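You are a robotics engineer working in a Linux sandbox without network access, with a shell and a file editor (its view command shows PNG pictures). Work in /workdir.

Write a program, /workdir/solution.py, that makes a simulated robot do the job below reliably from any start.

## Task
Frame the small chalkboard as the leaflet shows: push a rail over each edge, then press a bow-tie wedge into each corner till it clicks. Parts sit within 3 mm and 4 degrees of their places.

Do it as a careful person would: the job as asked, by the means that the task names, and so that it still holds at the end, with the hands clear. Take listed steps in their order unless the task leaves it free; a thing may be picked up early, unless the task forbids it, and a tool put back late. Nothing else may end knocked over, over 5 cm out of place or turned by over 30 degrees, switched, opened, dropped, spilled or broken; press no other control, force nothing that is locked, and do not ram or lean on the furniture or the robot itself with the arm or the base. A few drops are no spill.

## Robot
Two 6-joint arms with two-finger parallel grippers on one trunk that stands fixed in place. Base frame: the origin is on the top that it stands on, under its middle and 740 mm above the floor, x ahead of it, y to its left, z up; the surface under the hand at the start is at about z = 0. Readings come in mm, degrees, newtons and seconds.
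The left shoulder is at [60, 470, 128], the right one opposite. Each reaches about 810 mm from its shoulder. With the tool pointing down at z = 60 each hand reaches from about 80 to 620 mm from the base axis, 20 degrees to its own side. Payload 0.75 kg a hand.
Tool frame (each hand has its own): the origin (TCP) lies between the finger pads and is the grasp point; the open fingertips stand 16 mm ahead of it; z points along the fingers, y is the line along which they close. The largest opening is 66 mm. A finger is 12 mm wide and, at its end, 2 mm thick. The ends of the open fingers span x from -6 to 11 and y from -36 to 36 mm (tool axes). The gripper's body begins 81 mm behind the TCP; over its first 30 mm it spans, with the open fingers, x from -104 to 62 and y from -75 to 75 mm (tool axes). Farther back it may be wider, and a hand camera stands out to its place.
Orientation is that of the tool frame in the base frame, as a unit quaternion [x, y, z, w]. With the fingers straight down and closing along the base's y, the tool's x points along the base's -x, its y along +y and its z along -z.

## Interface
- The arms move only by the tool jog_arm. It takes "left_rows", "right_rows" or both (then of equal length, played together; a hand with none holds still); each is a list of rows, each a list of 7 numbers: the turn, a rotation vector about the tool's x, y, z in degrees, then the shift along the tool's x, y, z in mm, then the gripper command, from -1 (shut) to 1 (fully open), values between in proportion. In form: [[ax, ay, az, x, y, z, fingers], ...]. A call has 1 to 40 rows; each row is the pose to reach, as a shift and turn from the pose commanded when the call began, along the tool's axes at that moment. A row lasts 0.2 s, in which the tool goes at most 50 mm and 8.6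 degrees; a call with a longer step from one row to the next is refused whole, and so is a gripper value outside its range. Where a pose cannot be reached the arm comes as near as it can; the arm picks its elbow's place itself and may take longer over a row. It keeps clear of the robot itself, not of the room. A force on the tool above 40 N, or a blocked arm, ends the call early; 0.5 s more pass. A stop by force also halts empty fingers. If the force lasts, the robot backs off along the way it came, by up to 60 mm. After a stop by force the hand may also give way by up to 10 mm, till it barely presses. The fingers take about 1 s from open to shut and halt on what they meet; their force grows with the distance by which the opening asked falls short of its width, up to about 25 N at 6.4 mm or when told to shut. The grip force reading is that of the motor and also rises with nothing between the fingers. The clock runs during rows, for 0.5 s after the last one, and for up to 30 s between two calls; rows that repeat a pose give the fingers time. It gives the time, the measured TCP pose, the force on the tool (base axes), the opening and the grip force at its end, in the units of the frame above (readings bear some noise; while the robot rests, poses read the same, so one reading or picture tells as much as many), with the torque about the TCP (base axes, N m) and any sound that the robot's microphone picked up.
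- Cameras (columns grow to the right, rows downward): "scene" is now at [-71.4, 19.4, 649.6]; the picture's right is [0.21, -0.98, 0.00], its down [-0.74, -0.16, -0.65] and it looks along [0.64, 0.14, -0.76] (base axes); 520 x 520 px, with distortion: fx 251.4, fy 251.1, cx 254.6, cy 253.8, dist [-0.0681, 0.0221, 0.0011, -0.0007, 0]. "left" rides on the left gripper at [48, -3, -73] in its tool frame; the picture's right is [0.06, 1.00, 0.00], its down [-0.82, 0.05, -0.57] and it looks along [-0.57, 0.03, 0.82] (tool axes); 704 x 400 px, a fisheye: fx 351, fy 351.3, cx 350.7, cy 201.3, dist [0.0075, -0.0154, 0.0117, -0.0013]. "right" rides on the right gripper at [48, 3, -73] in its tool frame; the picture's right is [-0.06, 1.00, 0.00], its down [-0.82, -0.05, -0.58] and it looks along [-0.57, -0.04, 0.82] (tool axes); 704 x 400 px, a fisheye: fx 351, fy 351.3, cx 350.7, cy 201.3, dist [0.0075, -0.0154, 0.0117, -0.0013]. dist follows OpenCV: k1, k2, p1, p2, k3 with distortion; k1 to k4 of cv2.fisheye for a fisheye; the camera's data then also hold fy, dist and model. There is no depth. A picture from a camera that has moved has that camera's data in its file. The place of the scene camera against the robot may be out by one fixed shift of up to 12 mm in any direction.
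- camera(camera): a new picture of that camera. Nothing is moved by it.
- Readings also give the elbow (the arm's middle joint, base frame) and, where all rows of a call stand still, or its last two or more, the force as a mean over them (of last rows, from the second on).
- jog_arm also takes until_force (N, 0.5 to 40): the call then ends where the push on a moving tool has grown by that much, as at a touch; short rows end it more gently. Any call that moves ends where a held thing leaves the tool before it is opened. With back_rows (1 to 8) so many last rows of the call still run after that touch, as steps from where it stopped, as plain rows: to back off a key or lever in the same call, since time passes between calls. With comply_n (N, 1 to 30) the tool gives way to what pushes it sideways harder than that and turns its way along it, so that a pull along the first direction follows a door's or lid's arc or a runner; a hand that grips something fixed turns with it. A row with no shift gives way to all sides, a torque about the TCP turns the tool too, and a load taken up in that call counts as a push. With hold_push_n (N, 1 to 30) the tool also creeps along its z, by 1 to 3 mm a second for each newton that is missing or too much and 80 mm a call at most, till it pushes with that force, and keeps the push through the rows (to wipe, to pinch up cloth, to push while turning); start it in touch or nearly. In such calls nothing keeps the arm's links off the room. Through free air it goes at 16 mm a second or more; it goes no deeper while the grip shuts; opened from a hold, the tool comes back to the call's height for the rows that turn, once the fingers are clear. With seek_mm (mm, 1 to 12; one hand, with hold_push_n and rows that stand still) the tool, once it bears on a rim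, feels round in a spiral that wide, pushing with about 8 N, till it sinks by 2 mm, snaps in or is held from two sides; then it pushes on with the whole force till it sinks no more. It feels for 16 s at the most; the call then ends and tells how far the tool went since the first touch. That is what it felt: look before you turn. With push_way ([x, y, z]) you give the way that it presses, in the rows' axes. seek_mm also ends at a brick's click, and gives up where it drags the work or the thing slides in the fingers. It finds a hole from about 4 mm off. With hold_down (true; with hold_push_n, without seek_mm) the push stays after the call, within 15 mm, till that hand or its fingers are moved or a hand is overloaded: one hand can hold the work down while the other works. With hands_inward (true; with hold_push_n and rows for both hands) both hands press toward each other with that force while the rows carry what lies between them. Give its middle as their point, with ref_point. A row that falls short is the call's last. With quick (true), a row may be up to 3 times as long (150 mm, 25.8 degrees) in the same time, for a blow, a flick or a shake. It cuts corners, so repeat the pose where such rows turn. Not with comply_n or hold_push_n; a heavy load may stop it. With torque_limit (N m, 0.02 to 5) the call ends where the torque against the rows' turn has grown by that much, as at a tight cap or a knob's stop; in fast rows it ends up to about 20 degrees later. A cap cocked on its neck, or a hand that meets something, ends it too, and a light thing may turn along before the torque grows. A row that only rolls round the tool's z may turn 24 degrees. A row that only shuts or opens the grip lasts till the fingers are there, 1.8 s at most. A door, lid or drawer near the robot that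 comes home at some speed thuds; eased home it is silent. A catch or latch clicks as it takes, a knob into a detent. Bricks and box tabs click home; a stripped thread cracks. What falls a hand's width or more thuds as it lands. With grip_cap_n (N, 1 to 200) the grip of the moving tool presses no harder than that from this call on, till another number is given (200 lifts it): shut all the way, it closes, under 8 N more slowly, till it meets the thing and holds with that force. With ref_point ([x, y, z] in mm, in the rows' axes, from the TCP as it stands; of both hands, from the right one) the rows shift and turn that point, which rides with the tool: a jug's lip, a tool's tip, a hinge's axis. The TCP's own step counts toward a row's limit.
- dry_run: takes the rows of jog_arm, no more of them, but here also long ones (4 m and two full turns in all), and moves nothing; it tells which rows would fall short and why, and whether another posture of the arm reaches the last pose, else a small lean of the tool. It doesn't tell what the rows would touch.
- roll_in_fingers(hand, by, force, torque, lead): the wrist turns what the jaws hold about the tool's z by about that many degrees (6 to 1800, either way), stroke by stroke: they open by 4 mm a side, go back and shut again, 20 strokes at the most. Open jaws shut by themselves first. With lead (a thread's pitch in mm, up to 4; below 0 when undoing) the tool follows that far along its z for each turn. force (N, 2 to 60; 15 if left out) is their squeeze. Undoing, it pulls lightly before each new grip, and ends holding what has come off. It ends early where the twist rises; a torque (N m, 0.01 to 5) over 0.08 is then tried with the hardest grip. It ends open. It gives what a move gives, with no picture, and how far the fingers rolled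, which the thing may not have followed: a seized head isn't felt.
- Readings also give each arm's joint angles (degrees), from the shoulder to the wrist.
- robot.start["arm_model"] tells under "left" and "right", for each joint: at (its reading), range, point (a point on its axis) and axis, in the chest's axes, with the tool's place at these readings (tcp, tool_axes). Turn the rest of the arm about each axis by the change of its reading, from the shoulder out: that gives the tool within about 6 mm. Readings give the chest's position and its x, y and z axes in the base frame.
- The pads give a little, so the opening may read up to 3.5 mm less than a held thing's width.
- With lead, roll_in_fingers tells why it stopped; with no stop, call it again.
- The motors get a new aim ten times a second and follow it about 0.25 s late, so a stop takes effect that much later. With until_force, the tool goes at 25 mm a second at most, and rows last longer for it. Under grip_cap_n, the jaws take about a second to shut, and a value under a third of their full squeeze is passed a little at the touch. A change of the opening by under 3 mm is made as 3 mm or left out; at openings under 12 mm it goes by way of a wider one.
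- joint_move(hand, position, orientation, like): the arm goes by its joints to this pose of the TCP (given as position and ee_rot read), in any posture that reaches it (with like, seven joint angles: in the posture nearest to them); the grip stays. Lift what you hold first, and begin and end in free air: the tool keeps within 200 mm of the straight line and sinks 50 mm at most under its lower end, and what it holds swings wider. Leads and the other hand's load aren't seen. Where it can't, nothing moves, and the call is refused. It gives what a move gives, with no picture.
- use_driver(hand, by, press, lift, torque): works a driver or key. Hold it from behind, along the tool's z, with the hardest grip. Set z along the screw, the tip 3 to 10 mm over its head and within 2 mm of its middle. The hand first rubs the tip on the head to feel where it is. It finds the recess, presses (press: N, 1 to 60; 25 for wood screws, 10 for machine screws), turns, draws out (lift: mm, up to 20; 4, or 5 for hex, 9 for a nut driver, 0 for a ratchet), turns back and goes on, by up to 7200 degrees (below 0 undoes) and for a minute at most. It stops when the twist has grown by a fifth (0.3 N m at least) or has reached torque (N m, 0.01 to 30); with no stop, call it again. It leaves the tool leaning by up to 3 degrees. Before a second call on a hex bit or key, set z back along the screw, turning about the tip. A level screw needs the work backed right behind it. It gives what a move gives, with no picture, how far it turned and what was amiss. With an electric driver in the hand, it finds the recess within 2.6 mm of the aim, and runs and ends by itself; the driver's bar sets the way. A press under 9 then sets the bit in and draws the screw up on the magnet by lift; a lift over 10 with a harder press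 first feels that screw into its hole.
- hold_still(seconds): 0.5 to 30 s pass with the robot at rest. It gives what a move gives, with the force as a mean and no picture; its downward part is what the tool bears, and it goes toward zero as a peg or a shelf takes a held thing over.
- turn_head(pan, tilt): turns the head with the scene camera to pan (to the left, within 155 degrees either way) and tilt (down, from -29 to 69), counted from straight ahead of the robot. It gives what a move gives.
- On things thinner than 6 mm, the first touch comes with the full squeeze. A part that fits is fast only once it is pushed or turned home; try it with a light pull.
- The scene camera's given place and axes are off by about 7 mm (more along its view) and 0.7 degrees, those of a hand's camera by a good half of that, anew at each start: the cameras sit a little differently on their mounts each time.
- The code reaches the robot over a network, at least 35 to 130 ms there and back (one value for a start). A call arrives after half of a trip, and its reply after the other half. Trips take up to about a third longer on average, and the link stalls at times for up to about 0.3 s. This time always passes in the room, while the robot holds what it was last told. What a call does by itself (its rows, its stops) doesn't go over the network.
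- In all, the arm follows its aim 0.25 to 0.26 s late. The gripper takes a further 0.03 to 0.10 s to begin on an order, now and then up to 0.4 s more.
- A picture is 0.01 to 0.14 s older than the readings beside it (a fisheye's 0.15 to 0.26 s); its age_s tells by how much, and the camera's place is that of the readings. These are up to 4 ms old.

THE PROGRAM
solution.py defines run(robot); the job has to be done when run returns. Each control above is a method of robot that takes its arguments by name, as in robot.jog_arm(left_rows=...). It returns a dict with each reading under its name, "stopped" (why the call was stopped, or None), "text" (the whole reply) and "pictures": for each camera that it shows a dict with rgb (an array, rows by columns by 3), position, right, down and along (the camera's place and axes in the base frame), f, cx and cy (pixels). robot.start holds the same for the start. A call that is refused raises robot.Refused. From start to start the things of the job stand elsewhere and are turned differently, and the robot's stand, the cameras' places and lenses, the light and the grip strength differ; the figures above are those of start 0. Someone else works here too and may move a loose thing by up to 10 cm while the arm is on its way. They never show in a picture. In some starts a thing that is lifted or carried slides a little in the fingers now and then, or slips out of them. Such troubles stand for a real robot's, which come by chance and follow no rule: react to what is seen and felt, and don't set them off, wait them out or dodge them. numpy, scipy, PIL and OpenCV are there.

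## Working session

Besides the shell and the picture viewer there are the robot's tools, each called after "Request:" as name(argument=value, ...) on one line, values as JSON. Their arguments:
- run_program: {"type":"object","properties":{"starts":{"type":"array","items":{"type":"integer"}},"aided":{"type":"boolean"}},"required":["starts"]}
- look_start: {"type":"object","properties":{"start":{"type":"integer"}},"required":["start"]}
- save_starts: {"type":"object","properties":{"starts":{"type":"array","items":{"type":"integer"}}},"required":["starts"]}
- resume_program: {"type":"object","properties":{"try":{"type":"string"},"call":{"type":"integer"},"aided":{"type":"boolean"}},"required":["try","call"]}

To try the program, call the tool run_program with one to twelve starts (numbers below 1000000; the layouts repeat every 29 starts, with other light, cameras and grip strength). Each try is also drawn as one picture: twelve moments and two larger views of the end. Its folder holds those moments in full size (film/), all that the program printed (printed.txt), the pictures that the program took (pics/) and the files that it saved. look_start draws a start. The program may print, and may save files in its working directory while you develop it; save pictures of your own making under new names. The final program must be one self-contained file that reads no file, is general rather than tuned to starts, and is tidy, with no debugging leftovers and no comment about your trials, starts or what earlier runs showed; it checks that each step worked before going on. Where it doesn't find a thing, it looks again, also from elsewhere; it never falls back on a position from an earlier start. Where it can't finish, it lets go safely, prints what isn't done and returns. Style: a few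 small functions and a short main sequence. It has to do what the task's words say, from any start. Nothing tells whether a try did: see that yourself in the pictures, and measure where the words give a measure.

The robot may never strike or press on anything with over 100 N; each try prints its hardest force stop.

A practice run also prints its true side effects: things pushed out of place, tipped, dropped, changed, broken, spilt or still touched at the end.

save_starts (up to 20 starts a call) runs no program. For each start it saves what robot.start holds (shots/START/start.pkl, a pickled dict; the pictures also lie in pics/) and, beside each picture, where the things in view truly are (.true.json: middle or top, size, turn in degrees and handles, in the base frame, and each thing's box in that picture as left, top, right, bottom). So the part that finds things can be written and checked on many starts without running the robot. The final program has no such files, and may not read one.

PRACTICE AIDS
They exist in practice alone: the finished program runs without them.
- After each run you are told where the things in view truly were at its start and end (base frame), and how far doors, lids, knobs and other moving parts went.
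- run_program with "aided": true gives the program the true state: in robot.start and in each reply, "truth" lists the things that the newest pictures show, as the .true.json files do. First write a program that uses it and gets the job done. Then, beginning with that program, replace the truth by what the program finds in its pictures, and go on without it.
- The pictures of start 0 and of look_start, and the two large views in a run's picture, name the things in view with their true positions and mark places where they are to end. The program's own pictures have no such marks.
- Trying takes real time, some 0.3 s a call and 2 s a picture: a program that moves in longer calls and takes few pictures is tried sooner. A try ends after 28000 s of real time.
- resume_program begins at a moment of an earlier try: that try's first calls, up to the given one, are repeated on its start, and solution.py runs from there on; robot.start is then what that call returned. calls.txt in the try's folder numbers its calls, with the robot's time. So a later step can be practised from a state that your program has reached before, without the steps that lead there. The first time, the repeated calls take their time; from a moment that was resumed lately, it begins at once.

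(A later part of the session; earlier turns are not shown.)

View /workdir/runs/064_start52/film.png

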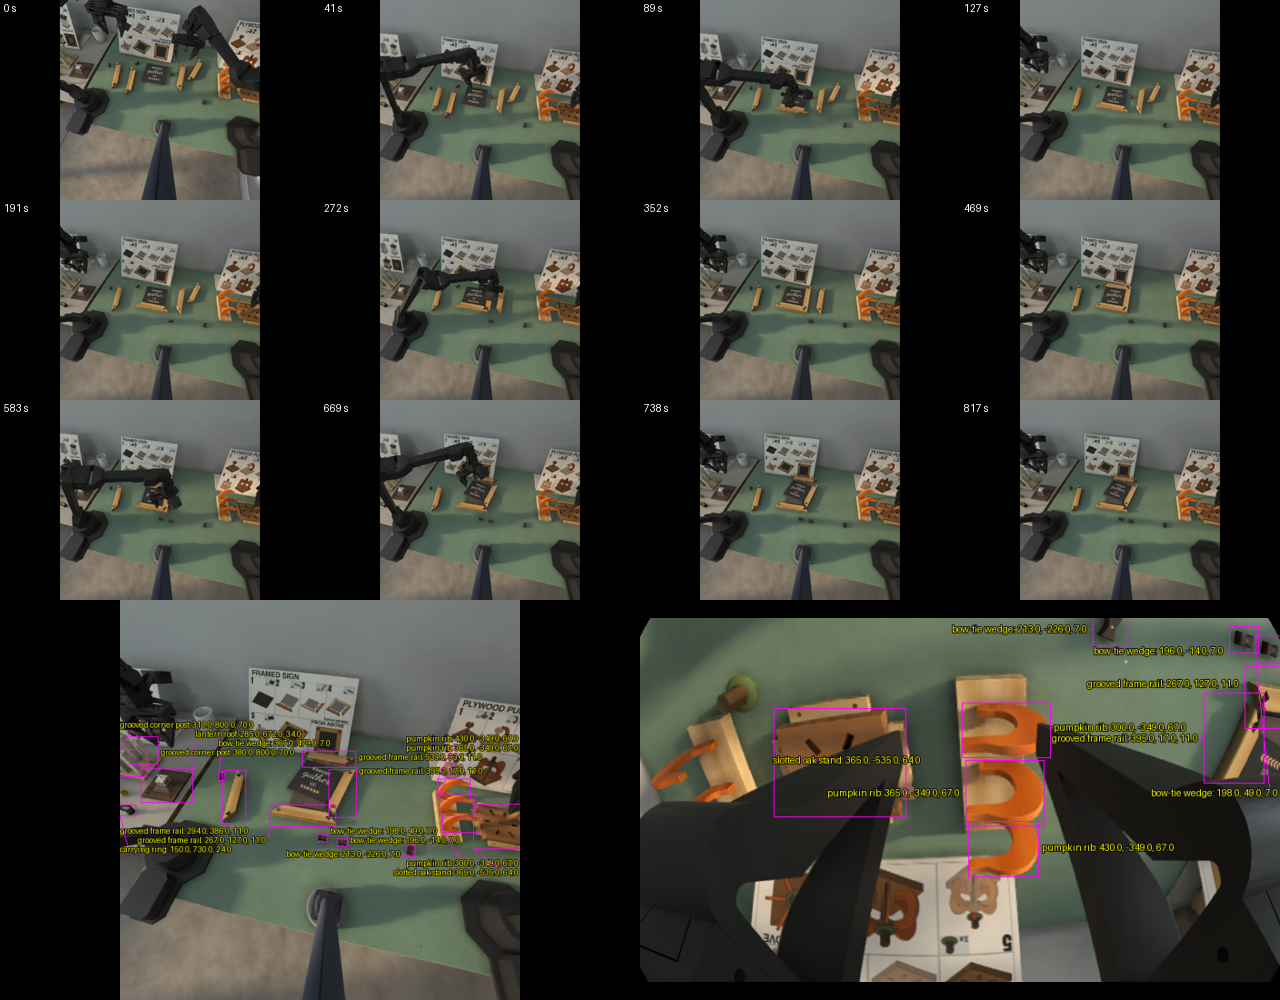

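```bash
cd /workdir; awk '$1>=265 && $1<=368' runs/064_start52/trace.txt | grep -v "move True\|easiest\|-> None\|-> <" | cut -c1-230
```

```text
265        measure True [0.92 0.84] R[451.9  137.7   91.65] jit 0.12 0.05 [ 1.36  0.07 -0.85] [ 0.63 -0.29  0.32]
265       -> True 0.1s
265  SNAP 265
265  fit_rail  180
265    lay_rail  180
265      survey 
268        board 0.55 [0. 9.] -1.3
268       -> B[359.65 134.92   1.34] R[363.16  43.04   0.49] R[451.9  137.7   91.65] R[291. 389. 192.] R[269.16 131.23 -89.96] W[ 213. -220.  168.] W[196.6  -10.06  89.71] W[366. 485.  24.] W[426. 284. 168.] 3.2s
268      fetch  W[426. 284. 168.] () 0 ()
268        detours  W[426. 284. 168.] () 0
270         -> (left [ 0.   4.  22.4]y90l0s0 [198  52  90]) 0.0s
272        look left W[426. 284. 168.]
273          measure True [0.92 0.87] W[425.58 284.39 161.22] jit 0.22 0.04
273         -> True 0.2s
273        grasp left [424.29 280.6   22.4 ] y-109l0s0 28 3
279        load [0.89 0.5 ] [-1.07 -0.06  2.13  0.   -0.31 -0.02] w 26.8
279        carry left [198  52  90] 0
280            # stopped in row 10 (left hand): the held thing left the tool; the commanded pose is now the measured one []
280          !! carry Trouble('a part slipped out of the fingers')
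280        !! fetch Trouble('a part slipped out of the fingers')
280      !! lay_rail Trouble('a part slipped out of the fingers')
280    !! fit_rail Trouble('a part slipped out of the fingers')
280  let_go right
280  let_go left
282  recover 
282    locate left W[280.28 153.17 124.07]
286      measure True [0.95 0.  ] B[359.68 136.57   1.7 ] jit 0.08 0.02
289      measure True [0.85 0.  ] B[359.71 136.75   1.77] jit 0.09 0.02
293      measure True [0.91 0.  ] B[359.72 136.96   1.73] jit 0.15 0.03
293     -> ([[0.96, -0.04, -0.29], [-0.29, -0.12, -0.95], [0.0, 0.99, -0.12]], array([343.04, 245.45,   8.21])) 1.5s
293    lay_flat left W[280.4  153.28 124.06] y163l-0s83 [343.04 245.45   8.21]
297      grasp left [337.57 227.78  18.29] y-107l-32s0 28
303      set_down left [198.23  52.    25.16] y180l30s-0
305        release left
307    locate left W[198.87  53.81 -90.47]
311      measure True [1.01 0.  ] B[359.7 137.7   1.9] jit 0.01 0.01
314      measure True [0.89 0.  ] B[359.75 137.5    1.92] jit 0.10 0.08
318      measure True [0.77 0.  ] B[359.73 137.63   1.94] jit 0.09 0.03
318     -> ([[-0.03, 0.97, -0.24], [-1.0, -0.02, 0.04], [0.04, 0.24, 0.97]], array([201.28,  52.31,  -1.1 ])) 1.4s
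318  fit_rail  180
318    lay_rail  180
318      survey 
321        board 0.55 [0. 6.] -1.9
321       -> B[359.73 137.63   1.94] R[362.93  43.77   1.07] R[453.26 139.78  91.59] R[291. 389. 192.] R[269.28 131.06 -89.94] W[ 213. -220.  168.] W[196.65 -10.15  89.71] W[366. 485.  24.] W[199.61  52.61 -91.76] 3.1s
321      fetch  R[269.28 131.06 -89.94] ([356.15 243.57 181.94]) 0 (left right)
323         -> (left [ 4.   0.  22.9]y0l0s0 [356.15 243.57 181.94]) 0.0s
325        look left R[269.28 131.06 -89.94]
326          measure True [0.91 0.84] R[266.26 132.4  -89.02] jit 0.20 0.07
326         -> True 0.1s
326        grasp left [266.32 128.4   22.9 ] y-89l0s0 36 3
334        load [0.84 0.81] [ 0.13  0.    0.25  0.01 -0.28  0.07] w 35.6
334      carry left [356.15 243.57 181.94] 0
336        load [0.03 0.  ] [ 0.03 -0.03  6.01  0.    0.16  0.  ] w 35.6
336        !! carry Trouble('a part slipped in the fingers')
336      !! lay_rail Trouble('a part slipped in the fingers')
336    !! fit_rail Trouble('a part slipped in the fingers')
336  let_go right
336  let_go left
338    set_down left [267.09 127.85  26.21] y-88l0s0
340      release left
343  recover 
343    locate left R[267.95 131.79 -88.43]
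347      measure False [0.13 0.  ] B[359.75 137.35   1.9 ] jit 0.05 0.03
350      measure False [0.08 0.  ] B[359.75 137.35   1.9 ] jit 0.04 0.02
354      measure False [0.12 0.  ] B[359.75 137.35   1.9 ] jit 0.05 0.03
354     -> ([[0.03, 1.0, -0.0], [-1.0, 0.03, 0.01], [0.01, 0.0, 1.0]], array([268.39, 130.86,   0.62])) 3.6s
354  fit_rail  180
354    lay_rail  180
354      survey 
357        board 0.56 [ 63. -15.] -16.9
357        measure True [0.88 0.86] B[423.79 122.92 -14.23] jit 0.00 0.00
357        !! survey Trouble('the board has been moved')
357      !! lay_rail Trouble('the board has been moved')
357    !! fit_rail Trouble('the board has been moved')
357  let_go right
357  let_go left
357  fit_rail  180
357    lay_rail  180
357      survey 
359        board 0.56 [-3.  0.] -0.8
359       -> B[423.79 122.92 -14.23] R[291. 389. 192.] R[393.  26. 348.] R[268.37 130.94 -88.31] R[540. 101.  90.] W[ 213. -220.  168.] W[196.63 -10.2   89.72] W[366. 485.  24.] W[199.68  52.58 -91.78] 3.1s
359      fetch  R[540. 101.  90.] ([449.84 225.67 165.77]) 0 (left right)
359        detours  R[540. 101.  90.] ([449.84 225.67 165.77]) 0
361         -> (left [ 1.34 -0.   24.9 ]y180l20s0 [449.84 225.67 165.77]) 0.0s
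363        look left R[540. 101.  90.]
364          measure True [0.81 0.74] R[539.79  98.83  90.47] jit 0.04 0.03
364         -> True 0.1s
364        grasp left [539.78 100.17  24.9 ] y-90l20s0 36 3
367            # stopped in row 5 (left hand): the force on the tool changed by as much as was asked; the commanded pose now lies on the row's line, as far along as the tool got []
367          . move False z 24.9 miss [ 2.19 -2.41 15.34] [-0.58 -0.7   0.8 ] F [ 4.5 -2.6  0.9]
367          !! grasp Trouble('the fingers met something beside a part')
367        !! fetch Trouble('the fingers met something beside a part')
367      !! lay_rail Trouble('the fingers met something beside a part')
367    !! fit_rail Trouble('the fingers met something beside a part')
367  let_go right
367  let_go left
368  fit_rail  180
368    lay_rail  180
368      survey 
```

```bash
cd /workdir && ls && wc -l src/*.py && ls runs | tail -30
```

```text
__pycache__
build.sh
dev
pics
runs
shots
solution.py
src
start0
  102 src/a_geometry.py
   85 src/b_shapes.py
  176 src/c_pictures.py
  187 src/d_world.py
  277 src/e_arm.py
  136 src/f_finding.py
  248 src/g_handling.py
  163 src/h_fallen.py
  189 src/i_job.py
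   45 src/j_main.py
 1608 total
058_start44
058_start45
058_start50
058_start55
058_start56
058_start57
059_start56
060_start29
060_start30
060_start31
060_start32
060_start33
060_start34
060_start45
060_start85
061_start45
062_start56
063_start85
064_start35
064_start36
064_start38
064_start39
064_start41
064_start42
064_start46
064_start47
064_start48
064_start49
064_start51
064_start52
```

```bash
cd /workdir && cat src/a_geometry.py src/b_shapes.py src/d_world.py
```

```text
"""Frames the chalkboard: four rails over its edges, then a wedge into each corner.

The head camera finds the parts. Each hand camera calibrates its arm on the board and
measures every part again before and after it is touched. The left hand assembles; the
right hand only brings over what the left cannot reach. Units: mm, degrees, newtons.
"""
import contextlib
import copy
import itertools

import cv2
import numpy as np
from scipy.linalg import block_diag
from scipy.ndimage import distance_transform_edt, gaussian_filter1d, map_coordinates, maximum_filter
from scipy.spatial import ConvexHull
from scipy.spatial.transform import Rotation


class Trouble(Exception):
    """A step did not work."""


# ---------------------------------------------------------------- geometry

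def turn(vector):
    return cv2.Rodrigues(np.radians(np.asarray(vector, float)))[0]


def rotvec(R):
    return Rotation.from_matrix(R).as_rotvec(degrees=True)


def rx(a):
    return turn([a, 0, 0])


def ry(a):
    return turn([0, a, 0])


def rz(a):
    return turn([0, 0, a])


def wrap(a, period=360):
    return (a + period / 2) % period - period / 2


def bearing(v):
    return np.degrees(np.arctan2(v[1], v[0]))


def norm(v):
    return np.linalg.norm(v, axis=-1)


def on_mat(pose, z=0.0):
    """The point at height z over a pose (x, y, yaw)."""
    return np.array([pose[0], pose[1], z])


def shifted(pose, x, y, yaw=0.0):
    """The pose that lies at (x, y, yaw) as seen from the given one."""
    return pose + rz(pose[2]) @ [x, y, yaw]


def relative(pose, to):
    x, y, yaw = rz(-to[2]) @ (pose - to)
    return np.array([x, y, wrap(yaw)])


UP = np.array([0.0, 0.0, 1.0])
DOWN = np.diag([-1.0, 1.0, -1.0])
SHOULDER = np.array([60.0, 470.0, 128.0])
UPPER_ARM = np.array([59.55, 0.0, 300.04])
FOREARM, HAND = 300.0, 199.75
FLANGE = ry(-90) @ DOWN


def forward(side, q):
    """Tool position and axes at the joint angles q; side is 1 (left) or -1."""
    base = rz(-side * q[0])
    fore = base @ ry(q[1] + q[2] - 90)
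    R = fore @ rx(-side * q[3]) @ ry(q[4]) @ rx(-side * q[5]) @ FLANGE
    wrist = SHOULDER * [1, side, 1] + base @ ry(q[1]) @ UPPER_ARM + FOREARM * fore[:, 0]
    return wrist + HAND * R[:, 2], R


def inverse(side, p, R):
    """Joint angles for a tool pose; beyond its reach the arm is stretched out."""
    d = p - HAND * R[:, 2] - SHOULDER * [1, side, 1]
    upper = norm(UPPER_ARM)
    span = min(norm(d), upper + FOREARM - 1e-6)
    crank = np.arctan2(UPPER_ARM[0], UPPER_ARM[2])
    lift = np.arccos((upper**2 + span**2 - FOREARM**2) / (2 * upper * span))
    bend = np.arccos((upper**2 + FOREARM**2 - span**2) / (2 * upper * FOREARM))
    q2, q3 = np.degrees([np.arctan2(norm(d[:2]), d[2]) - lift - crank, np.pi - bend + crank])
    M = (rz(bearing(d)) @ ry(q2 + q3 - 90)).T @ R @ FLANGE.T
    return np.array([-side * bearing(d), q2, q3, -side * bearing([-M[2, 0], M[1, 0]]),
                     np.degrees(np.arccos(M[0, 0])), -side * bearing([M[0, 2], M[0, 1]])])


# ---------------------------------------------------------------- shapes

class Shape:
    """Points along the edges of a thing made of convex pieces (which may join at x = 0)."""

    def __init__(self, material, pieces, spacing, footprint=None, rims=()):
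        self.material, self.footprint, self.pieces = material, footprint, np.array(pieces)
        self.middle = UP * self.pieces[..., 2].max() / 2
        self.hull = np.unique(ConvexHull(np.vstack(pieces)).equations.round(4), axis=0)
        edges = []
        for corners in map(np.array, pieces):
            hull = ConvexHull(corners)
            faces = hull.equations[:, :3]
            for i, k in itertools.product(range(len(faces)), range(3)):
                j = hull.neighbors[i, k]
                a, b = corners[np.delete(hull.simplices[i], k)]
                if j > i and faces[i] @ faces[j] < 0.9999 and (a[0] or b[0]):
                    edges.append((a, b, faces[i], faces[j], False))
        for rim in map(np.array, rims):
            for a, b in zip(rim, rim[1:]):
                inward = rim.mean(0) - (a + b) / 2
                edges.append((a, b, UP, inward / norm(inward) - UP, True))
        rows = []
        for a, b, *rest in edges:
            n = max(1, int(norm(b - a) / (1 if rest[-1] else spacing)))
            rows += [(a + (b - a) * (k + 0.5) / n, (b - a) / norm(b - a), *rest) for k in range(n)]
        self.points, self.along, self.face, self.next_face, self.is_rim = map(np.array, zip(*rows))

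    def only(self, kept):
        """The same shape with just some of its points."""
        shape = copy.copy(self)
        for name in 'points', 'along', 'face', 'next_face', 'is_rim':
            setattr(shape, name, getattr(self, name)[kept])
        return shape

    def outline(self, eye):
        """Which of the points lie on a contour as seen from eye."""
        sight = eye - self.points
        return self.is_rim | ((sight * self.face).sum(1) * (sight * self.next_face).sum(1) < 0)

    def distance(self, points):
        """About how far points in the shape's frame are outside it."""
        return (points @ self.hull[:, :3].T + self.hull[:, 3]).max(-1)

    def hides(self, points, eye):
        """Which of the points are behind the shape or right beside it, as seen from eye."""
        rate = (eye - points) @ self.hull[:, :3].T + 1e-9
        crossing = (1.5 - points @ self.hull[:, :3].T - self.hull[:, 3]) / rate
        return np.where(rate < 0, crossing, 0).max(1).clip(0) < np.where(rate > 0, crossing, 1).min(1)


def pocket_rim(end):
    """Rim of the half socket in the mitre at one end (1 or -1) of a rail."""
    corners = [(5.25, 0), (9.2, 14.2), (-9.2, 14.2), (-5.25, 0)]
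    return [[end * x, y, 22] for x, y, _ in (shifted(np.array([90, 2, 135]), *c) for c in corners)]


def wedge_half(end):
    """Corners of one half of a wedge, which is chamfered above and below."""
    return [[end * x, sign * (4.97 + x * 0.29 - inset), z] for z, inset in ((0, 1.4), (1.4, 0), (12.7, 0), (14, 1.3))
            for x in (0, 14.05 - inset) for sign in (-1, 1)]


def finger_tip(sign, width):
    """Corners of the last 30 mm of a finger, in the tool frame."""
    return [[x, sign * (width / 2 + y), z]
            for xs, ys, z in [((9.1, -0.8), (-0.56, 1.06), 16), ((14.4, -14.1), (3.56, 16.5), -14)]
            for x in xs for y in ys]


RAIL_PROFILE = [(-18, 0), (18, 0), (18, 19.8), (15.8, 22), (-15.8, 22), (-18, 19.8)]
BOARD = Shape('slate', [list(itertools.product((-80, 80), (-80, 80), (6, 10)))], 5,
              [(-80, -80), (80, -80), (80, 80), (-80, 80)])
RAIL = Shape('brown', [[(end * (92 - y), y, z) for end in (-1, 1) for y, z in RAIL_PROFILE]], 4,
             [(-110, -18), (110, -18), (74, 18), (-74, 18)], [pocket_rim(1), pocket_rim(-1)])
POCKETS = [RAIL.only(RAIL.is_rim & (end * RAIL.points[:, 0] > 0)) for end in (1, -1)]
WEDGE = Shape('walnut', [wedge_half(1), wedge_half(-1)], 1.5,
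              [(-14, -9), (0, -5), (14, -9), (14, 9), (0, 5), (-14, 9)])
FINGERS = Shape('dark', [finger_tip(sign, 66) for sign in (-1, 1)], 2)
TIP = np.array([4.0, 0.0, 17.9])
HAND_POINTS = np.array([(x, sign * y, z) for sign in (-1, 1) for x, y, z in [
    (4, 27, 10), (-14, 37, -14), (14, 37, -14), (-28, 43, -60), (28, 43, -60), (-25, 75, -81), (25, 75, -81),
    (62, 10, -73), (-65, 35, -100), (-104, 35, -105), (-104, 35, -145), (45, 45, -200), (-45, 45, -200)]])


# ---------------------------------------------------------------- what is known

class World:
    """One joint estimate of the robot's errors and of the parts' poses, and what else stands about."""

    def __init__(self, robot):
        self.robot, self.x, self.cov = robot, np.zeros(0), np.zeros((0, 0))
        self.board, self.parts, self.rails, self.wedges = None, [], {}, {}
        self.room, self.stray, self.clicks, self.rim_depths = None, None, 0, {}
        self.left, self.right, self.head = Arm(self, 'left'), Arm(self, 'right'), Head(self)

    def add(self, sigmas):
        self.x = np.append(self.x, np.zeros(len(sigmas)))
        self.cov = block_diag(self.cov, np.diag(np.square(sigmas)))
        return slice(len(self.x) - len(sigmas), len(self.x))

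    def frame(self):
        return [self.board, *self.rails.values()]

    def loose(self, shape=None):
        placed = self.frame() + list(self.wedges.values())
        return [part for part in self.parts if part not in placed and shape in (None, part.shape)]

    def others(self, part):
        return [other for other in self.parts if other is not part]

    def allow_shift(self, sigma):
        for part in self.frame():
            part.put(part.pose, sigma)

    def home(self, edge, out=0.0):
        """The pose of the rail of an edge, or that many mm short of it."""
        return shifted(shifted(self.board.pose, 0, 0, edge), 0, -92 - out)

    def centre_board(self):
        """Once its edges are hidden in the rails, the board is where they are."""
        offs = [relative(shifted(rail.pose, 0, 92, -edge), self.board.pose) for edge, rail in self.rails.items()]
        if (np.ptp(offs, axis=0) < [7, 7, 3]).all():
            self.board.put(shifted(self.board.pose, *np.median(offs, 0)), 0.5)

    def meeting(self, corner):
        """The two rails of a corner, which is named after the edge that it follows."""
        return self.rails[corner], self.rails[(corner + 90) % 360]

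    def pockets(self, corner):
        """The wedge's pose in a corner by each of its two rails."""
        return [shifted(rail.pose, 90 * end, 2, 45 * end) for rail, end in zip(self.meeting(corner), (1, -1))]

    def socket(self, corner):
        one, other = self.pockets(corner)
        return shifted(one, *relative(other, one) / 2)


class Part:
    """A thing that lies flat at height z, with its pose (x, y, yaw) kept in the world's estimate."""

    def __init__(self, world, shape, pose):
        self.world, self.shape, self.slot = world, shape, world.add(np.zeros(3))
        self.z, self.missed, self.tried = 0.0, False, []
        self.put(pose, 6)

    @property
    def pose(self):
        return self.world.x[self.slot].copy()

    def put(self, pose, sigma):
        """The part may have moved: it is now about at pose."""
        world = self.world
        world.x[self.slot] = pose
        world.cov[self.slot, self.slot] += np.diag([1, 1, 9 if self.shape is WEDGE else 0.5]) * sigma**2
        if self not in world.parts:
            world.parts.append(self)

    def points(self, pose=None):
        pose = self.pose if pose is None else pose
        return self.shape.points @ rz(pose[2]).T + on_mat(pose, self.z)

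    def distance(self, points):
        return self.shape.distance((points - on_mat(self.pose, self.z)) @ rz(self.pose[2]))


def misfit(part, goal):
    """About how far the ends of a rail, or the board's corners, are from where they belong."""
    return norm(relative(part.pose, goal) * [1, 1, 1.6])


class Room:
    """The free space round all that is neither mat nor part, from one picture of the head camera."""
    CELL, LEVEL = 5.0, 10.0

    def __init__(self, picture, parts):
        self.grid = grid_around((340, 130), 700, self.CELL)
        levels = np.arange(0, 300, self.LEVEL)
        standing = np.ones(self.grid.shape[:2], bool)
        for part in parts:
            standing &= ~covered(self.grid, part.shape, part.pose, 12)
        height = np.zeros(standing.shape)
        for z in levels:
            standing &= picture.from_above('mat', self.grid, z) < 0.2
            height += self.LEVEL * standing
        # Low things may be open at their edge, so they count as high as what is right behind it.
        low = (height > 25) & (height <= 200)
        height = np.where(low, maximum_filter(height * low, 13), height * (height > 200))
        # The tall things are leaflets, which lean back from their foot.
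        behind_foot = np.zeros(height.shape)
        for k in range(1, height.shape[1]):
            behind_foot[:, k] = (behind_foot[:, k - 1] + self.CELL) * (height[:, k] > 0)
        beyond_mat = (height[:, abs(self.grid[0, :, 0] - 420) < 220] > 200).mean(1) > 0.9
        height = np.where(height > 200, np.minimum(height, 2 * behind_foot), height)
        # What stands on the next table keeps back from its edge.
        height[beyond_mat] = np.minimum(height, 0.8 * self.CELL * distance_transform_edt(height))[beyond_mat]
        self.free = self.CELL * np.array([distance_transform_edt(height <= z) - distance_transform_edt(height > z)
                                          for z in levels - self.LEVEL * (levels > 0)], np.float32)

    def clearance(self, points):
        """Level distance from each point to the nearest obstacle of its height."""
        cells = (points - on_mat(self.grid[0, 0])) / [self.CELL, self.CELL, self.LEVEL]
        return map_coordinates(self.free, np.moveaxis(cells, -1, 0)[[2, 1, 0]], order=1, mode='nearest')


class Eye:
    """A camera whose errors are part of the world's estimate."""
    load = None

    def in_hand(self):
        return [self.load.seen()] if self.load else []

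    def measure(self, picture, reach, part=None, offset=(0, 0)):
        """Fits the frame, and a part if one is given, to a picture; tells whether they are really there.

        The offset tells about how far from their places they seem to lie."""
        world, n = self.world, len(self.world.x)
        parts = list(dict.fromkeys([part or world.board] + world.frame()))
        everything = list(dict.fromkeys(parts + world.parts))
        in_hand = self.in_hand()

        def placed(x):
            p, R = self.camera(x)
            p, R = p + x[n:n + 3], turn(x[n + 3:]) @ R
            return [(part.shape, R.T @ rz(x[part.slot][2]), R.T @ (on_mat(x[part.slot], part.z) - p))
                    for part in everything] + in_hand

        jitter = np.diag(np.square([0.3] * 3 + [0.1] * 3))
        x, cov, share, least = fit(picture, placed, np.append(world.x, np.zeros(6)), block_diag(world.cov, jitter),
                                   reach, len(parts), -np.pad(offset, (n, 4)))
        good = least > 0.45 if part else share > 0.5
        if good:
            world.x, world.cov = x[:n].copy(), cov[:n, :n]
        return good

    def measure_socket(self, picture, corner):
        """Measures the frame, and then each half of one socket by its rim alone."""
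        rails = self.world.meeting(corner)

        def placed(x):
            p, R = self.camera()
            return [(pocket, R.T @ rz(rail.pose[2]), R.T @ (on_mat(rail.pose[:2] + shift) - p))
                    for pocket, rail, shift in zip(POCKETS, rails, x.reshape(2, 2))] + self.in_hand()

        for sigma, reach in (1.2, 10), (5, 36):
            self.world.allow_shift(sigma)
            self.measure(picture, reach)
            x, _, share, _ = fit(picture, placed, np.zeros(4), np.eye(4), 6, 2)
            if share > 0.65:
                for rail, shift in zip(rails, x.reshape(2, 2)):
                    rail.put(rail.pose + [*shift, 0], 0.3)
                return True
        return False


class Head(Eye):
    def __init__(self, world):
        self.world, self.slot = world, world.add([9.0] * 3 + [0.7] * 3)
        self.pan = world.robot.start['head pan, tilt'][0]

    def picture(self, pan=0, tilt=55):
        self.world.robot.turn_head(pan=self.pan + pan, tilt=tilt)
        picture = Picture(self.world.robot.camera(camera='scene')['pictures']['scene'])
        self.stated = picture.p, picture.R
        picture.p, picture.R = self.camera()
        return picture

    def camera(self, x=None):
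        errors = (self.world.x if x is None else x)[self.slot]
        return self.stated[0] + errors[:3], self.stated[1] @ turn(errors[3:])
```

```bash
cd /workdir && cat src/c_pictures.py src/e_arm.py
```

```text
# ---------------------------------------------------------------- pictures

def above(value, limit, softness):
    return 0.5 + 0.5 * np.tanh((value - limit) / (2 * softness))


def sample(image, uv):
    uv = uv.astype(np.float32)
    return cv2.remap(image, uv[..., 0], uv[..., 1], cv2.INTER_LINEAR, borderValue=np.nan)


class Picture:
    """A picture with its lens and a map (0 to 1) for each material."""

    def __init__(self, data):
        self.data = data
        self.R = np.array([data['right'], data['down'], data['along']], float).T
        self.R = Rotation.from_matrix(self.R).as_matrix()
        self.p = np.array(data['position'], float)
        self.rgb = cv2.GaussianBlur(data['rgb'].astype(np.float32), (0, 0), 0.7) + 4
        r, g, b = np.log(self.rgb).transpose(2, 0, 1)
        green = (r - g < -0.08) & (b < g) & (g > 3.8)
        if green.sum() < 500:
            green[:] = True
        red, blue, light = (v - np.median(v[green]) for v in (r - g, b - g, g))
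        brown = above(red, 0.25, 0.035)
        self.maps = {
            'light': light,
            'mat': above(-red, -0.09, 0.02),
            'dark': above(-light, 0.3, 0.06),
            'brown': brown,
            'wood': brown * above(-blue, 0.17, 0.03),
            'walnut': above(red - blue, 0.17, 0.03) * above(blue, -0.22, 0.03) * above(-light, 0.25, 0.07),
            'slate': above(red, 0.08, 0.02) * above(blue, 0.03, 0.03) * above(-light, 0.25, 0.06)}

    def pixels(self, X):
        """Pixels of points given in the camera's frame."""
        d, k = self.data, self.data['dist']
        x, y, z = np.moveaxis(X, -1, 0)
        if d['model'] == 'fisheye':
            r = np.hypot(x, y) + 1e-9
            t = np.arctan2(r, z)
            gain = t * np.polyval([*k[::-1], 1], t * t) / r
            u, v = x * gain, y * gain
        else:
            x, y = x / np.maximum(z, 1), y / np.maximum(z, 1)
            r2 = x * x + y * y
            gain = np.polyval([k[4], k[1], k[0], 1], r2)
            u = x * gain + 2 * k[2] * x * y + k[3] * (r2 + 2 * x * x)
            v = y * gain + 2 * k[3] * x * y + k[2] * (r2 + 2 * y * y)
        return np.stack([u * d['f'] + d['cx'], v * d['fy'] + d['cy']], -1)

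    def hide(self, points, margin):
        """Marks the hull of points (camera's frame) as not seen."""
        hull = cv2.convexHull(np.int32(np.round(self.pixels(points))))
        for image in self.maps.values():
            cv2.fillConvexPoly(image, hull, np.nan)
            cv2.polylines(image, [hull], True, np.nan, 2 * margin)

    def from_above(self, material, grid, z):
        """A material's map over a grid of places at height z; NaN where it is not seen."""
        points = np.dstack([grid, np.full(grid.shape[:2], z)])
        return sample(self.maps[material], self.pixels((points - self.p) @ self.R))

    def edges(self, shape, R, t, others, reach):
        """Finds the contour of a shape at (R, t), among others, within reach pixels.

        Gives the points found, their pixels and normals, and the points that could have been seen."""
        X = shape.points @ R.T + t
        i = shape.outline(-R.T @ t) & (~shape.is_rim | (reach <= 6))
        for other, M, origin in others:
            # An edge does not show in front of a thing of its own colour either.
            depth = np.where(shape.is_rim | (other is not shape), 1, 3)[:, None]
            i &= ~other.hides((X * depth - origin) @ M, -origin @ M)
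        i = np.flatnonzero(i)
        if not len(i):
            return i, np.zeros((0, 2)), np.zeros((0, 2)), i
        X = X[i]
        uv = self.pixels(X)
        normal = (self.pixels(X + 0.1 * shape.along[i] @ R.T) - uv)[:, ::-1] * [1, -1]
        outward = self.pixels(X + 0.1 * (shape.face + shape.next_face)[i] @ R.T) - uv
        normal *= (np.sign((normal * outward).sum(1)) / (norm(normal) + 1e-9))[:, None]
        s = np.arange(-reach - 3, reach + 3.1, 0.5)
        lines = uv[:, None] + normal[:, None] * s[:, None]
        profile = np.where(shape.is_rim[i, None], 2 * sample(self.maps['light'], lines),
                           sample(self.maps[shape.material], lines))
        drop = -7.5 * gaussian_filter1d(profile, 2.5, order=1, mode='nearest', truncate=2.4)
        in_view = i[np.isfinite(drop[:, len(s) // 2])]
        colours = np.nan_to_num(sample(self.rgb, lines))
        slope = norm(gaussian_filter1d(colours, 1.2, axis=1, order=1, mode='nearest'))
        # A wedge's faces take on the colour of what is near, so right at its contour any contrast counts.
        drop = np.nan_to_num(np.maximum(drop, slope / 13) if shape is WEDGE and reach <= 6 else drop)
        rows, columns = np.arange(len(uv)), np.arange(len(s))
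        k = np.argmax(drop * np.exp(-0.5 * (s / reach)**2) * (abs(s) <= reach), 1)
        peak = np.argmax(slope * (abs(columns - k[:, None]) <= 3), 1).clip(1, len(s) - 2)
        a, b, c = (slope[rows, peak + step] for step in (-1, 0, 1))
        found = (drop[rows, k] > 0.3) & (b >= a) & (b >= c)
        offset = s[peak] + 0.25 * (a - c) / np.minimum(a - 2 * b + c, -1e-6)
        return i[found], (uv + normal * offset[:, None])[found], normal[found], in_view


def fit(picture, placed, x0, cov, reach, count=1, hint=0.0):
    """Refines the estimate (x0, cov), from x0 + hint on, till the first count things placed(x) match the picture.

    A thing is (shape, R, t). Gives the new estimate, the share of their contours that fits, and for
    the first thing that share among its lengthwise edges or among its other ones, whichever is less."""
    x, x0, prior = np.append(x0 + hint, 0.0), np.append(x0, 0.0), np.linalg.inv(block_diag(cov, 0.25))
    for reach in [r for r in (36, 24, 16, 10, 6, 4, 3, 2) if r <= reach]:
        things = placed(x[:-1])
        edges = [picture.edges(*things[k], things[:k] + things[k + 1:], reach) for k in range(count)]

        def misses(x):
            return [((picture.pixels(shape.points[i] @ R.T + t) - uv) * normal).sum(1) + x[-1]
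                    for (shape, R, t), (i, uv, normal, _) in zip(placed(x[:-1]), edges)]

        miss = np.concatenate(misses(x))
        J = np.array([np.concatenate(misses(x + step)) - miss for step in 0.01 * np.eye(len(x))]).T / 0.01
        scale, start = max(0.5, reach / 6), x
        for _ in range(8):
            weighted = J.T / (1 + ((miss + J @ (x - start)) / scale)**2) / max(1.25, scale)**2
            information = prior + weighted @ J
            x = start + np.linalg.solve(information, prior @ (x0 - start) - weighted @ miss)
    fitting, in_view = [e[0][abs(miss) < 1.2] for miss, e in zip(misses(x), edges)], [e[3] for e in edges]
    lengthwise = abs(things[0][0].along[:, 0]) > 0.9
    share = sum(map(len, fitting)) / max(sum(map(len, in_view)), 20)
    least = min(kind[fitting[0]].sum() / max(kind[in_view[0]].sum(), 8) for kind in (lengthwise, ~lengthwise))
    return x[:-1], np.linalg.inv(information)[:-1, :-1], share, least


def grid_around(centre, radius, cell):
    steps = np.arange(-(radius // cell), radius // cell + 1) * cell
    return np.stack(np.meshgrid(centre[0] + steps, centre[1] + steps), -1)


def stencil(shape, yaw, cell, grow=0.0):
    """Top view of a shape, grown by some mm, as a small map."""
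    half = int((norm(np.array(shape.footprint)).max() + 14) / cell)
    image = np.zeros((8 * half + 4, 8 * half + 4), np.float32)
    corners = np.int32((np.array(shape.footprint) @ rz(yaw)[:2, :2].T * 4 / cell + 4 * half + 1.5) * 16)
    cv2.fillPoly(image, [corners], 1, shift=4)
    if grow:
        cv2.polylines(image, [corners], True, 1, int(8 * grow / cell), shift=4)
    return cv2.resize(image, None, fx=0.25, fy=0.25, interpolation=cv2.INTER_AREA)


def search(picture, shape, centre, radius, others=(), yaws=None, cell=2.0):
    """Yields (score, pose) of a shape's matches within radius of centre, the best first."""
    material, heights, period, step = {BOARD: ('slate', [10], 90, 3), RAIL: ('brown', [1, 11, 20], 360, 3),
                                       WEDGE: ('walnut', [3, 12], 180, 12)}[shape]
    grid = grid_around(centre, radius + norm(np.array(shape.footprint)).max() + 14, cell)
    solid = np.min([picture.from_above(material, grid, z) for z in heights], 0)
    bare = np.max([picture.from_above('mat', grid, z) for z in heights], 0) if shape is WEDGE else 1 - solid
    solid, bare = np.nan_to_num(solid - 0.5), np.nan_to_num(bare - 0.5)
    best, best_yaw = np.full(solid.shape, -1.0), np.zeros(solid.shape)
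    for yaw in np.arange(*(yaws or (0, period)), step):
        inside = stencil(shape, yaw, cell)
        ring = stencil(shape, yaw, cell, 9) - inside
        score = cv2.filter2D(solid, -1, inside / inside.sum()) + cv2.filter2D(bare, -1, ring / ring.sum())
        best_yaw[score > best] = yaw
        best = np.maximum(best, score)
    best[(norm(grid - centre[:2]) > radius) | (grid[..., 0] < 50)] = -1
    for part in others:
        best[covered(grid, part.shape, part.pose, 6)] = -1
    while True:
        at = np.unravel_index(best.argmax(), best.shape)
        pose = np.append(grid[at], best_yaw[at])
        yield best[at], pose
        best[covered(grid, shape, pose, 16)] = -1


def covered(points, shape, pose, margin):
    """Which of the points (x, y) lie within a margin of the box round a shape."""
    local = (points[..., :2] - pose[:2]) @ rz(pose[2])[:2, :2]
    return (abs(local) <= np.max(np.abs(shape.footprint), 0) + margin).all(-1)


# ---------------------------------------------------------------- arms

def short_steps(poses):
    """The poses after the first, with more put in where a step is too long for one row."""
    for (p0, R0), (p1, R1) in zip(poses, poses[1:]):
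        spin = rotvec(R1 @ R0.T)
        n = int(max(norm(p1 - p0) / 48, norm(spin) / 8.3)) + 1
        yield from ((p0 + (p1 - p0) * k, turn(spin * k) @ R0) for k in np.arange(1, n + 1) / n)


class Arm(Eye):
    """An arm with its camera. Poses are true ones: the readings plus the calibrated errors."""

    def __init__(self, world, name):
        self.world, self.robot, self.name = world, world.robot, name
        self.side = 1 if name == 'left' else -1
        self.base = on_mat(SHOULDER * [1, self.side, 1])
        # Errors of the six joints, of the shoulder's place, and of the camera's place and axes.
        self.slot = world.add([2.5] * 6 + [3.0] * 2 + [3.0, 3.0, 7.0] + [0.5] * 3)
        self.grip, self.holding, self.calibrated = 1.0, False, False
        self.read(self.robot.start)
        self.command = self.reading
        picture = Picture(self.robot.start['pictures'][name])
        p, R = self.reading
        self.mount = np.array([47.6, -2.9 * self.side, -73.1]), R.T @ picture.R

    def read(self, reply):
        self.reply = reply
        self.reading = (np.array(reply[self.name + '_position'], float),
                        Rotation.from_quat(reply[self.name + '_ee_rot']).as_matrix())
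        self.q = inverse(self.side, *self.reading)
        self.width = reply[self.name + '_gripper_width']
        self.force = np.array(reply[self.name + '_ft_force'], float)
        self.world.clicks += 'snap' in reply.get('text', '')

    def pose_at(self, q, x=None):
        errors = (self.world.x if x is None else x)[self.slot]
        p, R = forward(self.side, q + errors[:6])
        return p + on_mat(errors[6:]), R

    def pose(self, x=None):
        return self.pose_at(self.q, x)

    def joints(self, p, R):
        """The joint readings at which the tool is truly at this pose."""
        errors = self.world.x[self.slot]
        return inverse(self.side, p - on_mat(errors[6:]), R) - errors[:6]

    def camera_in_hand(self, x=None):
        errors = (self.world.x if x is None else x)[self.slot]
        t, M = self.mount
        return t + M @ errors[8:11], M @ turn(errors[11:])

    def camera(self, x=None):
        (p, R), (t, M) = self.pose(x), self.camera_in_hand(x)
        return p + R @ t, R @ M

    def picture(self, data=None):
        """A picture from the hand with the fingers masked."""
        picture = Picture(data or self.robot.camera(camera=self.name)['pictures'][self.name])
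        picture.p, picture.R = self.camera()
        t, M = self.camera_in_hand()
        for sign in (-1, 1):
            h = self.width / 2
            root = [(x, sign * (h + y), z) for x, y, z in
                    [(18, 27, -30), (22, 60, -42), (10, 150, -50), (-40, 150, -50), (-30, 7, -50), (-20, 9, -70)]]
            picture.hide((np.array(finger_tip(sign, self.width) + root) - t) @ M, 4)
        return picture

    def find_fingers(self, pictures):
        """Calibrates the camera's place on the hand by the open fingertips."""
        world = self.world
        picture = Picture({**pictures[0], 'rgb': np.max([data['rgb'] for data in pictures], 0)})

        def placed(x):
            t, M = self.camera_in_hand(x)
            return [(FINGERS, M.T, M.T @ (x[-3:] - t))]

        x, cov, share, _ = fit(picture, placed, np.append(world.x, np.zeros(3)),
                               block_diag(world.cov, 0.1 * np.eye(3)), 36)
        if share > 0.4:
            world.x, world.cov = x[:-3], cov[:-3, :-3]
        return share > 0.4

    @staticmethod
    def friction(q):
        """How far each joint rests from its command after rising and after falling angles."""
        lever = (ry(q[1]) @ UPPER_ARM)[0] / FOREARM
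        return np.array([[-0.1, -0.7 + 0.7 * lever, -0.48, -0.15, -0.22, -0.18],
                         [0.1, 0.9 + 1.3 * lever, 0.44, 0.15, 0.3, 0.22]])

    def rows(self, poses):
        """Rows for a series of poses. Past half a turn, the rotation vector keeps its direction."""
        (p0, R0), spin, rows = self.command, np.zeros(3), []
        for p, R in poses:
            short = rotvec(R0.T @ R)
            spin = min(short, short * (1 - 360 / (norm(short) + 1e-9)), key=lambda vector: norm(vector - spin))
            rows.append([*spin.tolist(), *(R0.T @ (p - p0)).tolist(), self.grip])
        return rows

    @property
    def aim(self):
        return inverse(self.side, *self.command)

    def send(self, aims, **options):
        """Commands joint angles as they are; tells whether the arm went through all of them."""
        poses = list(short_steps([self.command] + [forward(self.side, aim) for aim in aims]))
        for k in range(0, len(poses), 40):
            self.read(self.robot.jog_arm(**{self.name + '_rows': self.rows(poses[k:k + 40])}, **options))
            if self.reply['stopped'] or 'out of reach' in self.reply['text']:
                self.command = self.reading
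                if 'left the tool' in self.reply['text']:
                    self.holding = False
                    raise Trouble('a part slipped out of the fingers')
                return False
            self.command = poses[k:k + 40][-1]
        return True

    def path(self, goals, step):
        """Joint readings along straight lines through the goals (p, R)."""
        p0, q0, path = self.pose()[0], self.q, []
        for p, R in goals:
            q1 = self.joints(p, R)
            n = int(max(norm(p - p0) / step, abs(q1 - q0).max() * 5 / step)) + 1
            path += [self.joints(p0 + (p - p0) * k, self.pose_at(q0 + (q1 - q0) * k)[1])
                     for k in np.arange(1, n + 1) / n]
            p0, q0 = p, q1
        return path

    def at_ease(self, q):
        """The command under which the joints stay at q with nothing pulling on them."""
        return q - self.friction(q).mean(0)

    def move(self, *goals, step=25.0, until_force=None):
        """Goes through the goals with each joint's friction allowed for.

        A move in free air ends at ease, and its miss corrects what is taken to be the robot's command."""
        start = last = self.q
        lag, aims = self.q - self.aim, []
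        for q in self.path(goals, step):
            needed = np.where(q > last, *self.friction(q))
            moves = abs(q - last) > 0.05 + 0.1 * abs(needed - lag)
            lag, last = np.where(moves, needed, lag), np.where(moves, q, last)
            aims.append(last - lag)
        if until_force:
            self.send(aims + aims[-1:], until_force=until_force)
        elif self.send(aims + 3 * aims[-1:] + [self.at_ease(last)]):
            self.command = forward(self.side, self.aim + 0.4 * np.clip(self.q - last, -1, 1) * (last != start))

    def reach(self, p, R, within):
        """Goes to a pose in free air, and corrects what it misses by unless it has come down on something."""
        for _ in range(4):
            self.move((p, R), step=10)
            miss = self.pose()[0] - p
            if norm(miss * [1, 1, 0.4]) < within:
                return
            if self.reply['stopped'] or miss[2] > 5 and self.force[2] > 12:
                break
        raise Trouble(f'the {self.name} hand does not get where it is to go')

    def place(self, point, turns=0):
        """Where a point of the hand is, or would be after some turns of the joints."""
        p, R = self.pose_at(self.q + turns)
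        return p + R @ point

    def line_up(self, point, target, within):
        """Turns the wrist till bowing the shoulder would take a point of the hand through a target.

        The joints stick in short moves, so each correction takes a run-up and ends at ease."""
        joints = np.eye(6)[[1, 3, 4]]
        for _ in range(10):
            rates = np.array([self.place(point, 0.1 * joint) - self.place(point) for joint in joints]) / 0.1
            turns = np.linalg.solve(rates.T, target - self.place(point))
            off = (abs(turns) * norm(rates) > within) * [0, 1, 1]
            if not off.any():
                return
            aim = self.aim + 0.7 * (turns * off) @ joints
            self.send([aim + k * off @ joints for k in (-1.3, -1.3, -1.3, -0.5, 0.25, 0.25, 0.25, 0.25, 0, 0)])

    def nudge(self, point, shift):
        """Moves a point of the hand by (x, y, yaw) with the wrist alone, which is finer than the whole arm."""
        def pose(turns=0):
            return np.append(self.place(point, turns)[:2], bearing(self.pose_at(self.q + turns)[1][:, 1]))

        wrist, goal = np.eye(6)[3:], pose() + shift
        rates = np.array([wrap(pose(0.1 * joint) - pose()) for joint in wrist]) / 0.1
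        for _ in range(3):
            lead = (self.aim - self.q)[3:]
            turns = np.clip(lead + 0.7 * np.linalg.solve(rates.T, wrap(goal - pose())), -1.5, 1.5) - lead
            self.send(3 * [self.aim + turns @ wrist])

    def poise(self):
        """Sets the shoulder's command so that the hand is just about to sink."""
        self.send([self.aim + np.eye(6)[1] * (self.q - self.aim - self.friction(self.q)[0])])

    def bow(self, step, count):
        """Lowers the hand by the shoulder alone, on a line that friction cannot bend. Yields after each step."""
        self.poise()
        for _ in range(count):
            yield
            if not self.send(3 * [self.aim + step * np.eye(6)[1]]):
                break
        yield

    def stir(self):
        """Circles the wrist a little, so that what bears on a slope slides down it."""
        self.send([self.aim + min(k, 2, 16 - k) / 4 * np.array([0, 0, 0, 0.9 * np.cos(a), np.sin(a), 0])
                   for k, a in enumerate(np.arange(17) * np.pi / 4)])

    def ease(self):
        self.send(2 * [self.at_ease(self.q)])

    def open_to(self, width):
        self.grip = float(width / 33 - 1)
        self.send(4 * [self.aim])
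        self.holding = self.width > width + 5

    def effort(self, p, R):
        """How awkward a pose is: inf out of reach, high near obstacles and near the arm's limits."""
        q = self.joints(p, R)
        if not (q[1] < 67 and 35 < q[2] < 173 and 12 < q[4] < 122 and abs(q[3]) < 85 and abs(q[5]) < 170):
            return np.inf
        points = np.vstack([HAND_POINTS, self.load.points()]) if self.load else HAND_POINTS
        points = p + points @ R.T
        beside_base = norm((points - self.base)[:, :2]) - 80
        crowding = np.maximum(0, 18 - np.minimum(self.world.room.clearance(points), beside_base))
        too_low = np.maximum(0, 38 - np.delete(points[:, 2], np.flatnonzero(HAND_POINTS[:, 2] > -50)))
        return (crowding**2).sum() / 18 + too_low.sum() + 0.3 * max(0, 55 - q[2])

    def can_reach(self, p, R):
        """Asks the robot whether the arm would stay clear of itself at a pose, with a little to spare."""
        spare = 8 * rz(bearing(self.base - p))[:, 0]
        rows = self.rows([forward(self.side, q) for q in self.path([(p + spare, R)], 400)])
        return f'row {len(rows)}' not in self.robot.dry_run(**{self.name + '_rows': rows})['text']

    def route(self, p, R):
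        """Goals that lead to a pose, by way of open space where the hand or its load needs room to turn."""
        p0, R0 = self.pose()
        unavoidable = min(max(self.effort(p0, R0), self.effort(p, R)), 20)

        def goals(stops):
            return list(zip([*stops, p], (R0, R0, R, R)))

        def rated(stops):
            efforts = np.minimum([self.effort(*self.pose_at(q)) for q in self.path(goals(stops), 45)], 999)
            return efforts.sum() + 0.3 * len(efforts), efforts.max() < unavoidable + 3, stops

        open_space, rng = np.array([230.0, 200.0 * self.side, max(p0[2], p[2])]), np.random.default_rng(0)
        best = min((rated(np.array([p0, p0 + k * (open_space - p0), p + j * (open_space - p)]))
                    for k in (0, 0.3, 0.7) for j in (0, 0.3, 0.7)), key=lambda option: option[0])
        for _ in range(300):
            if best[1]:
                break
            stops = best[2] + rng.normal(size=3) * [45, 45, 25] * (rng.random((3, 1)) < 0.6)
            stops[:, 2] = stops[:, 2].clip(min(p0[2], p[2]))
            best = min(best, rated(stops), key=lambda option: option[0])
        return goals(best[2])

    def travel(self, p, R):
        self.move(*self.route(p, R))
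        if norm(self.pose()[0] - p) > 20:
            raise Trouble(f'the {self.name} arm did not get where it was to go')

    def park(self):
        p, R = self.pose()
        goal = np.array([250.0, 480.0, 290.0] if self.side > 0 else [240.0, -380.0, 260.0])
        if self.q[2] < 30:
            # On a straight path, an elbow that is nearly stretched may bend the wrong way.
            posture = np.insert(inverse(self.side, goal, DOWN), 2, 0).tolist()
            self.read(self.robot.joint_move(hand=self.name, position=goal.tolist(), orientation=[0, 1, 0, 0],
                                            like=posture))
            self.command = self.reading if self.reply['stopped'] else (goal, DOWN)
        elif norm(p - goal) > 30:
            drawn_back = p - 0.1 * on_mat(p - self.base)
            self.move((on_mat(p, max(p[2], 55)), R), (on_mat(drawn_back, max(p[2], 170)), R), (goal, DOWN))
```

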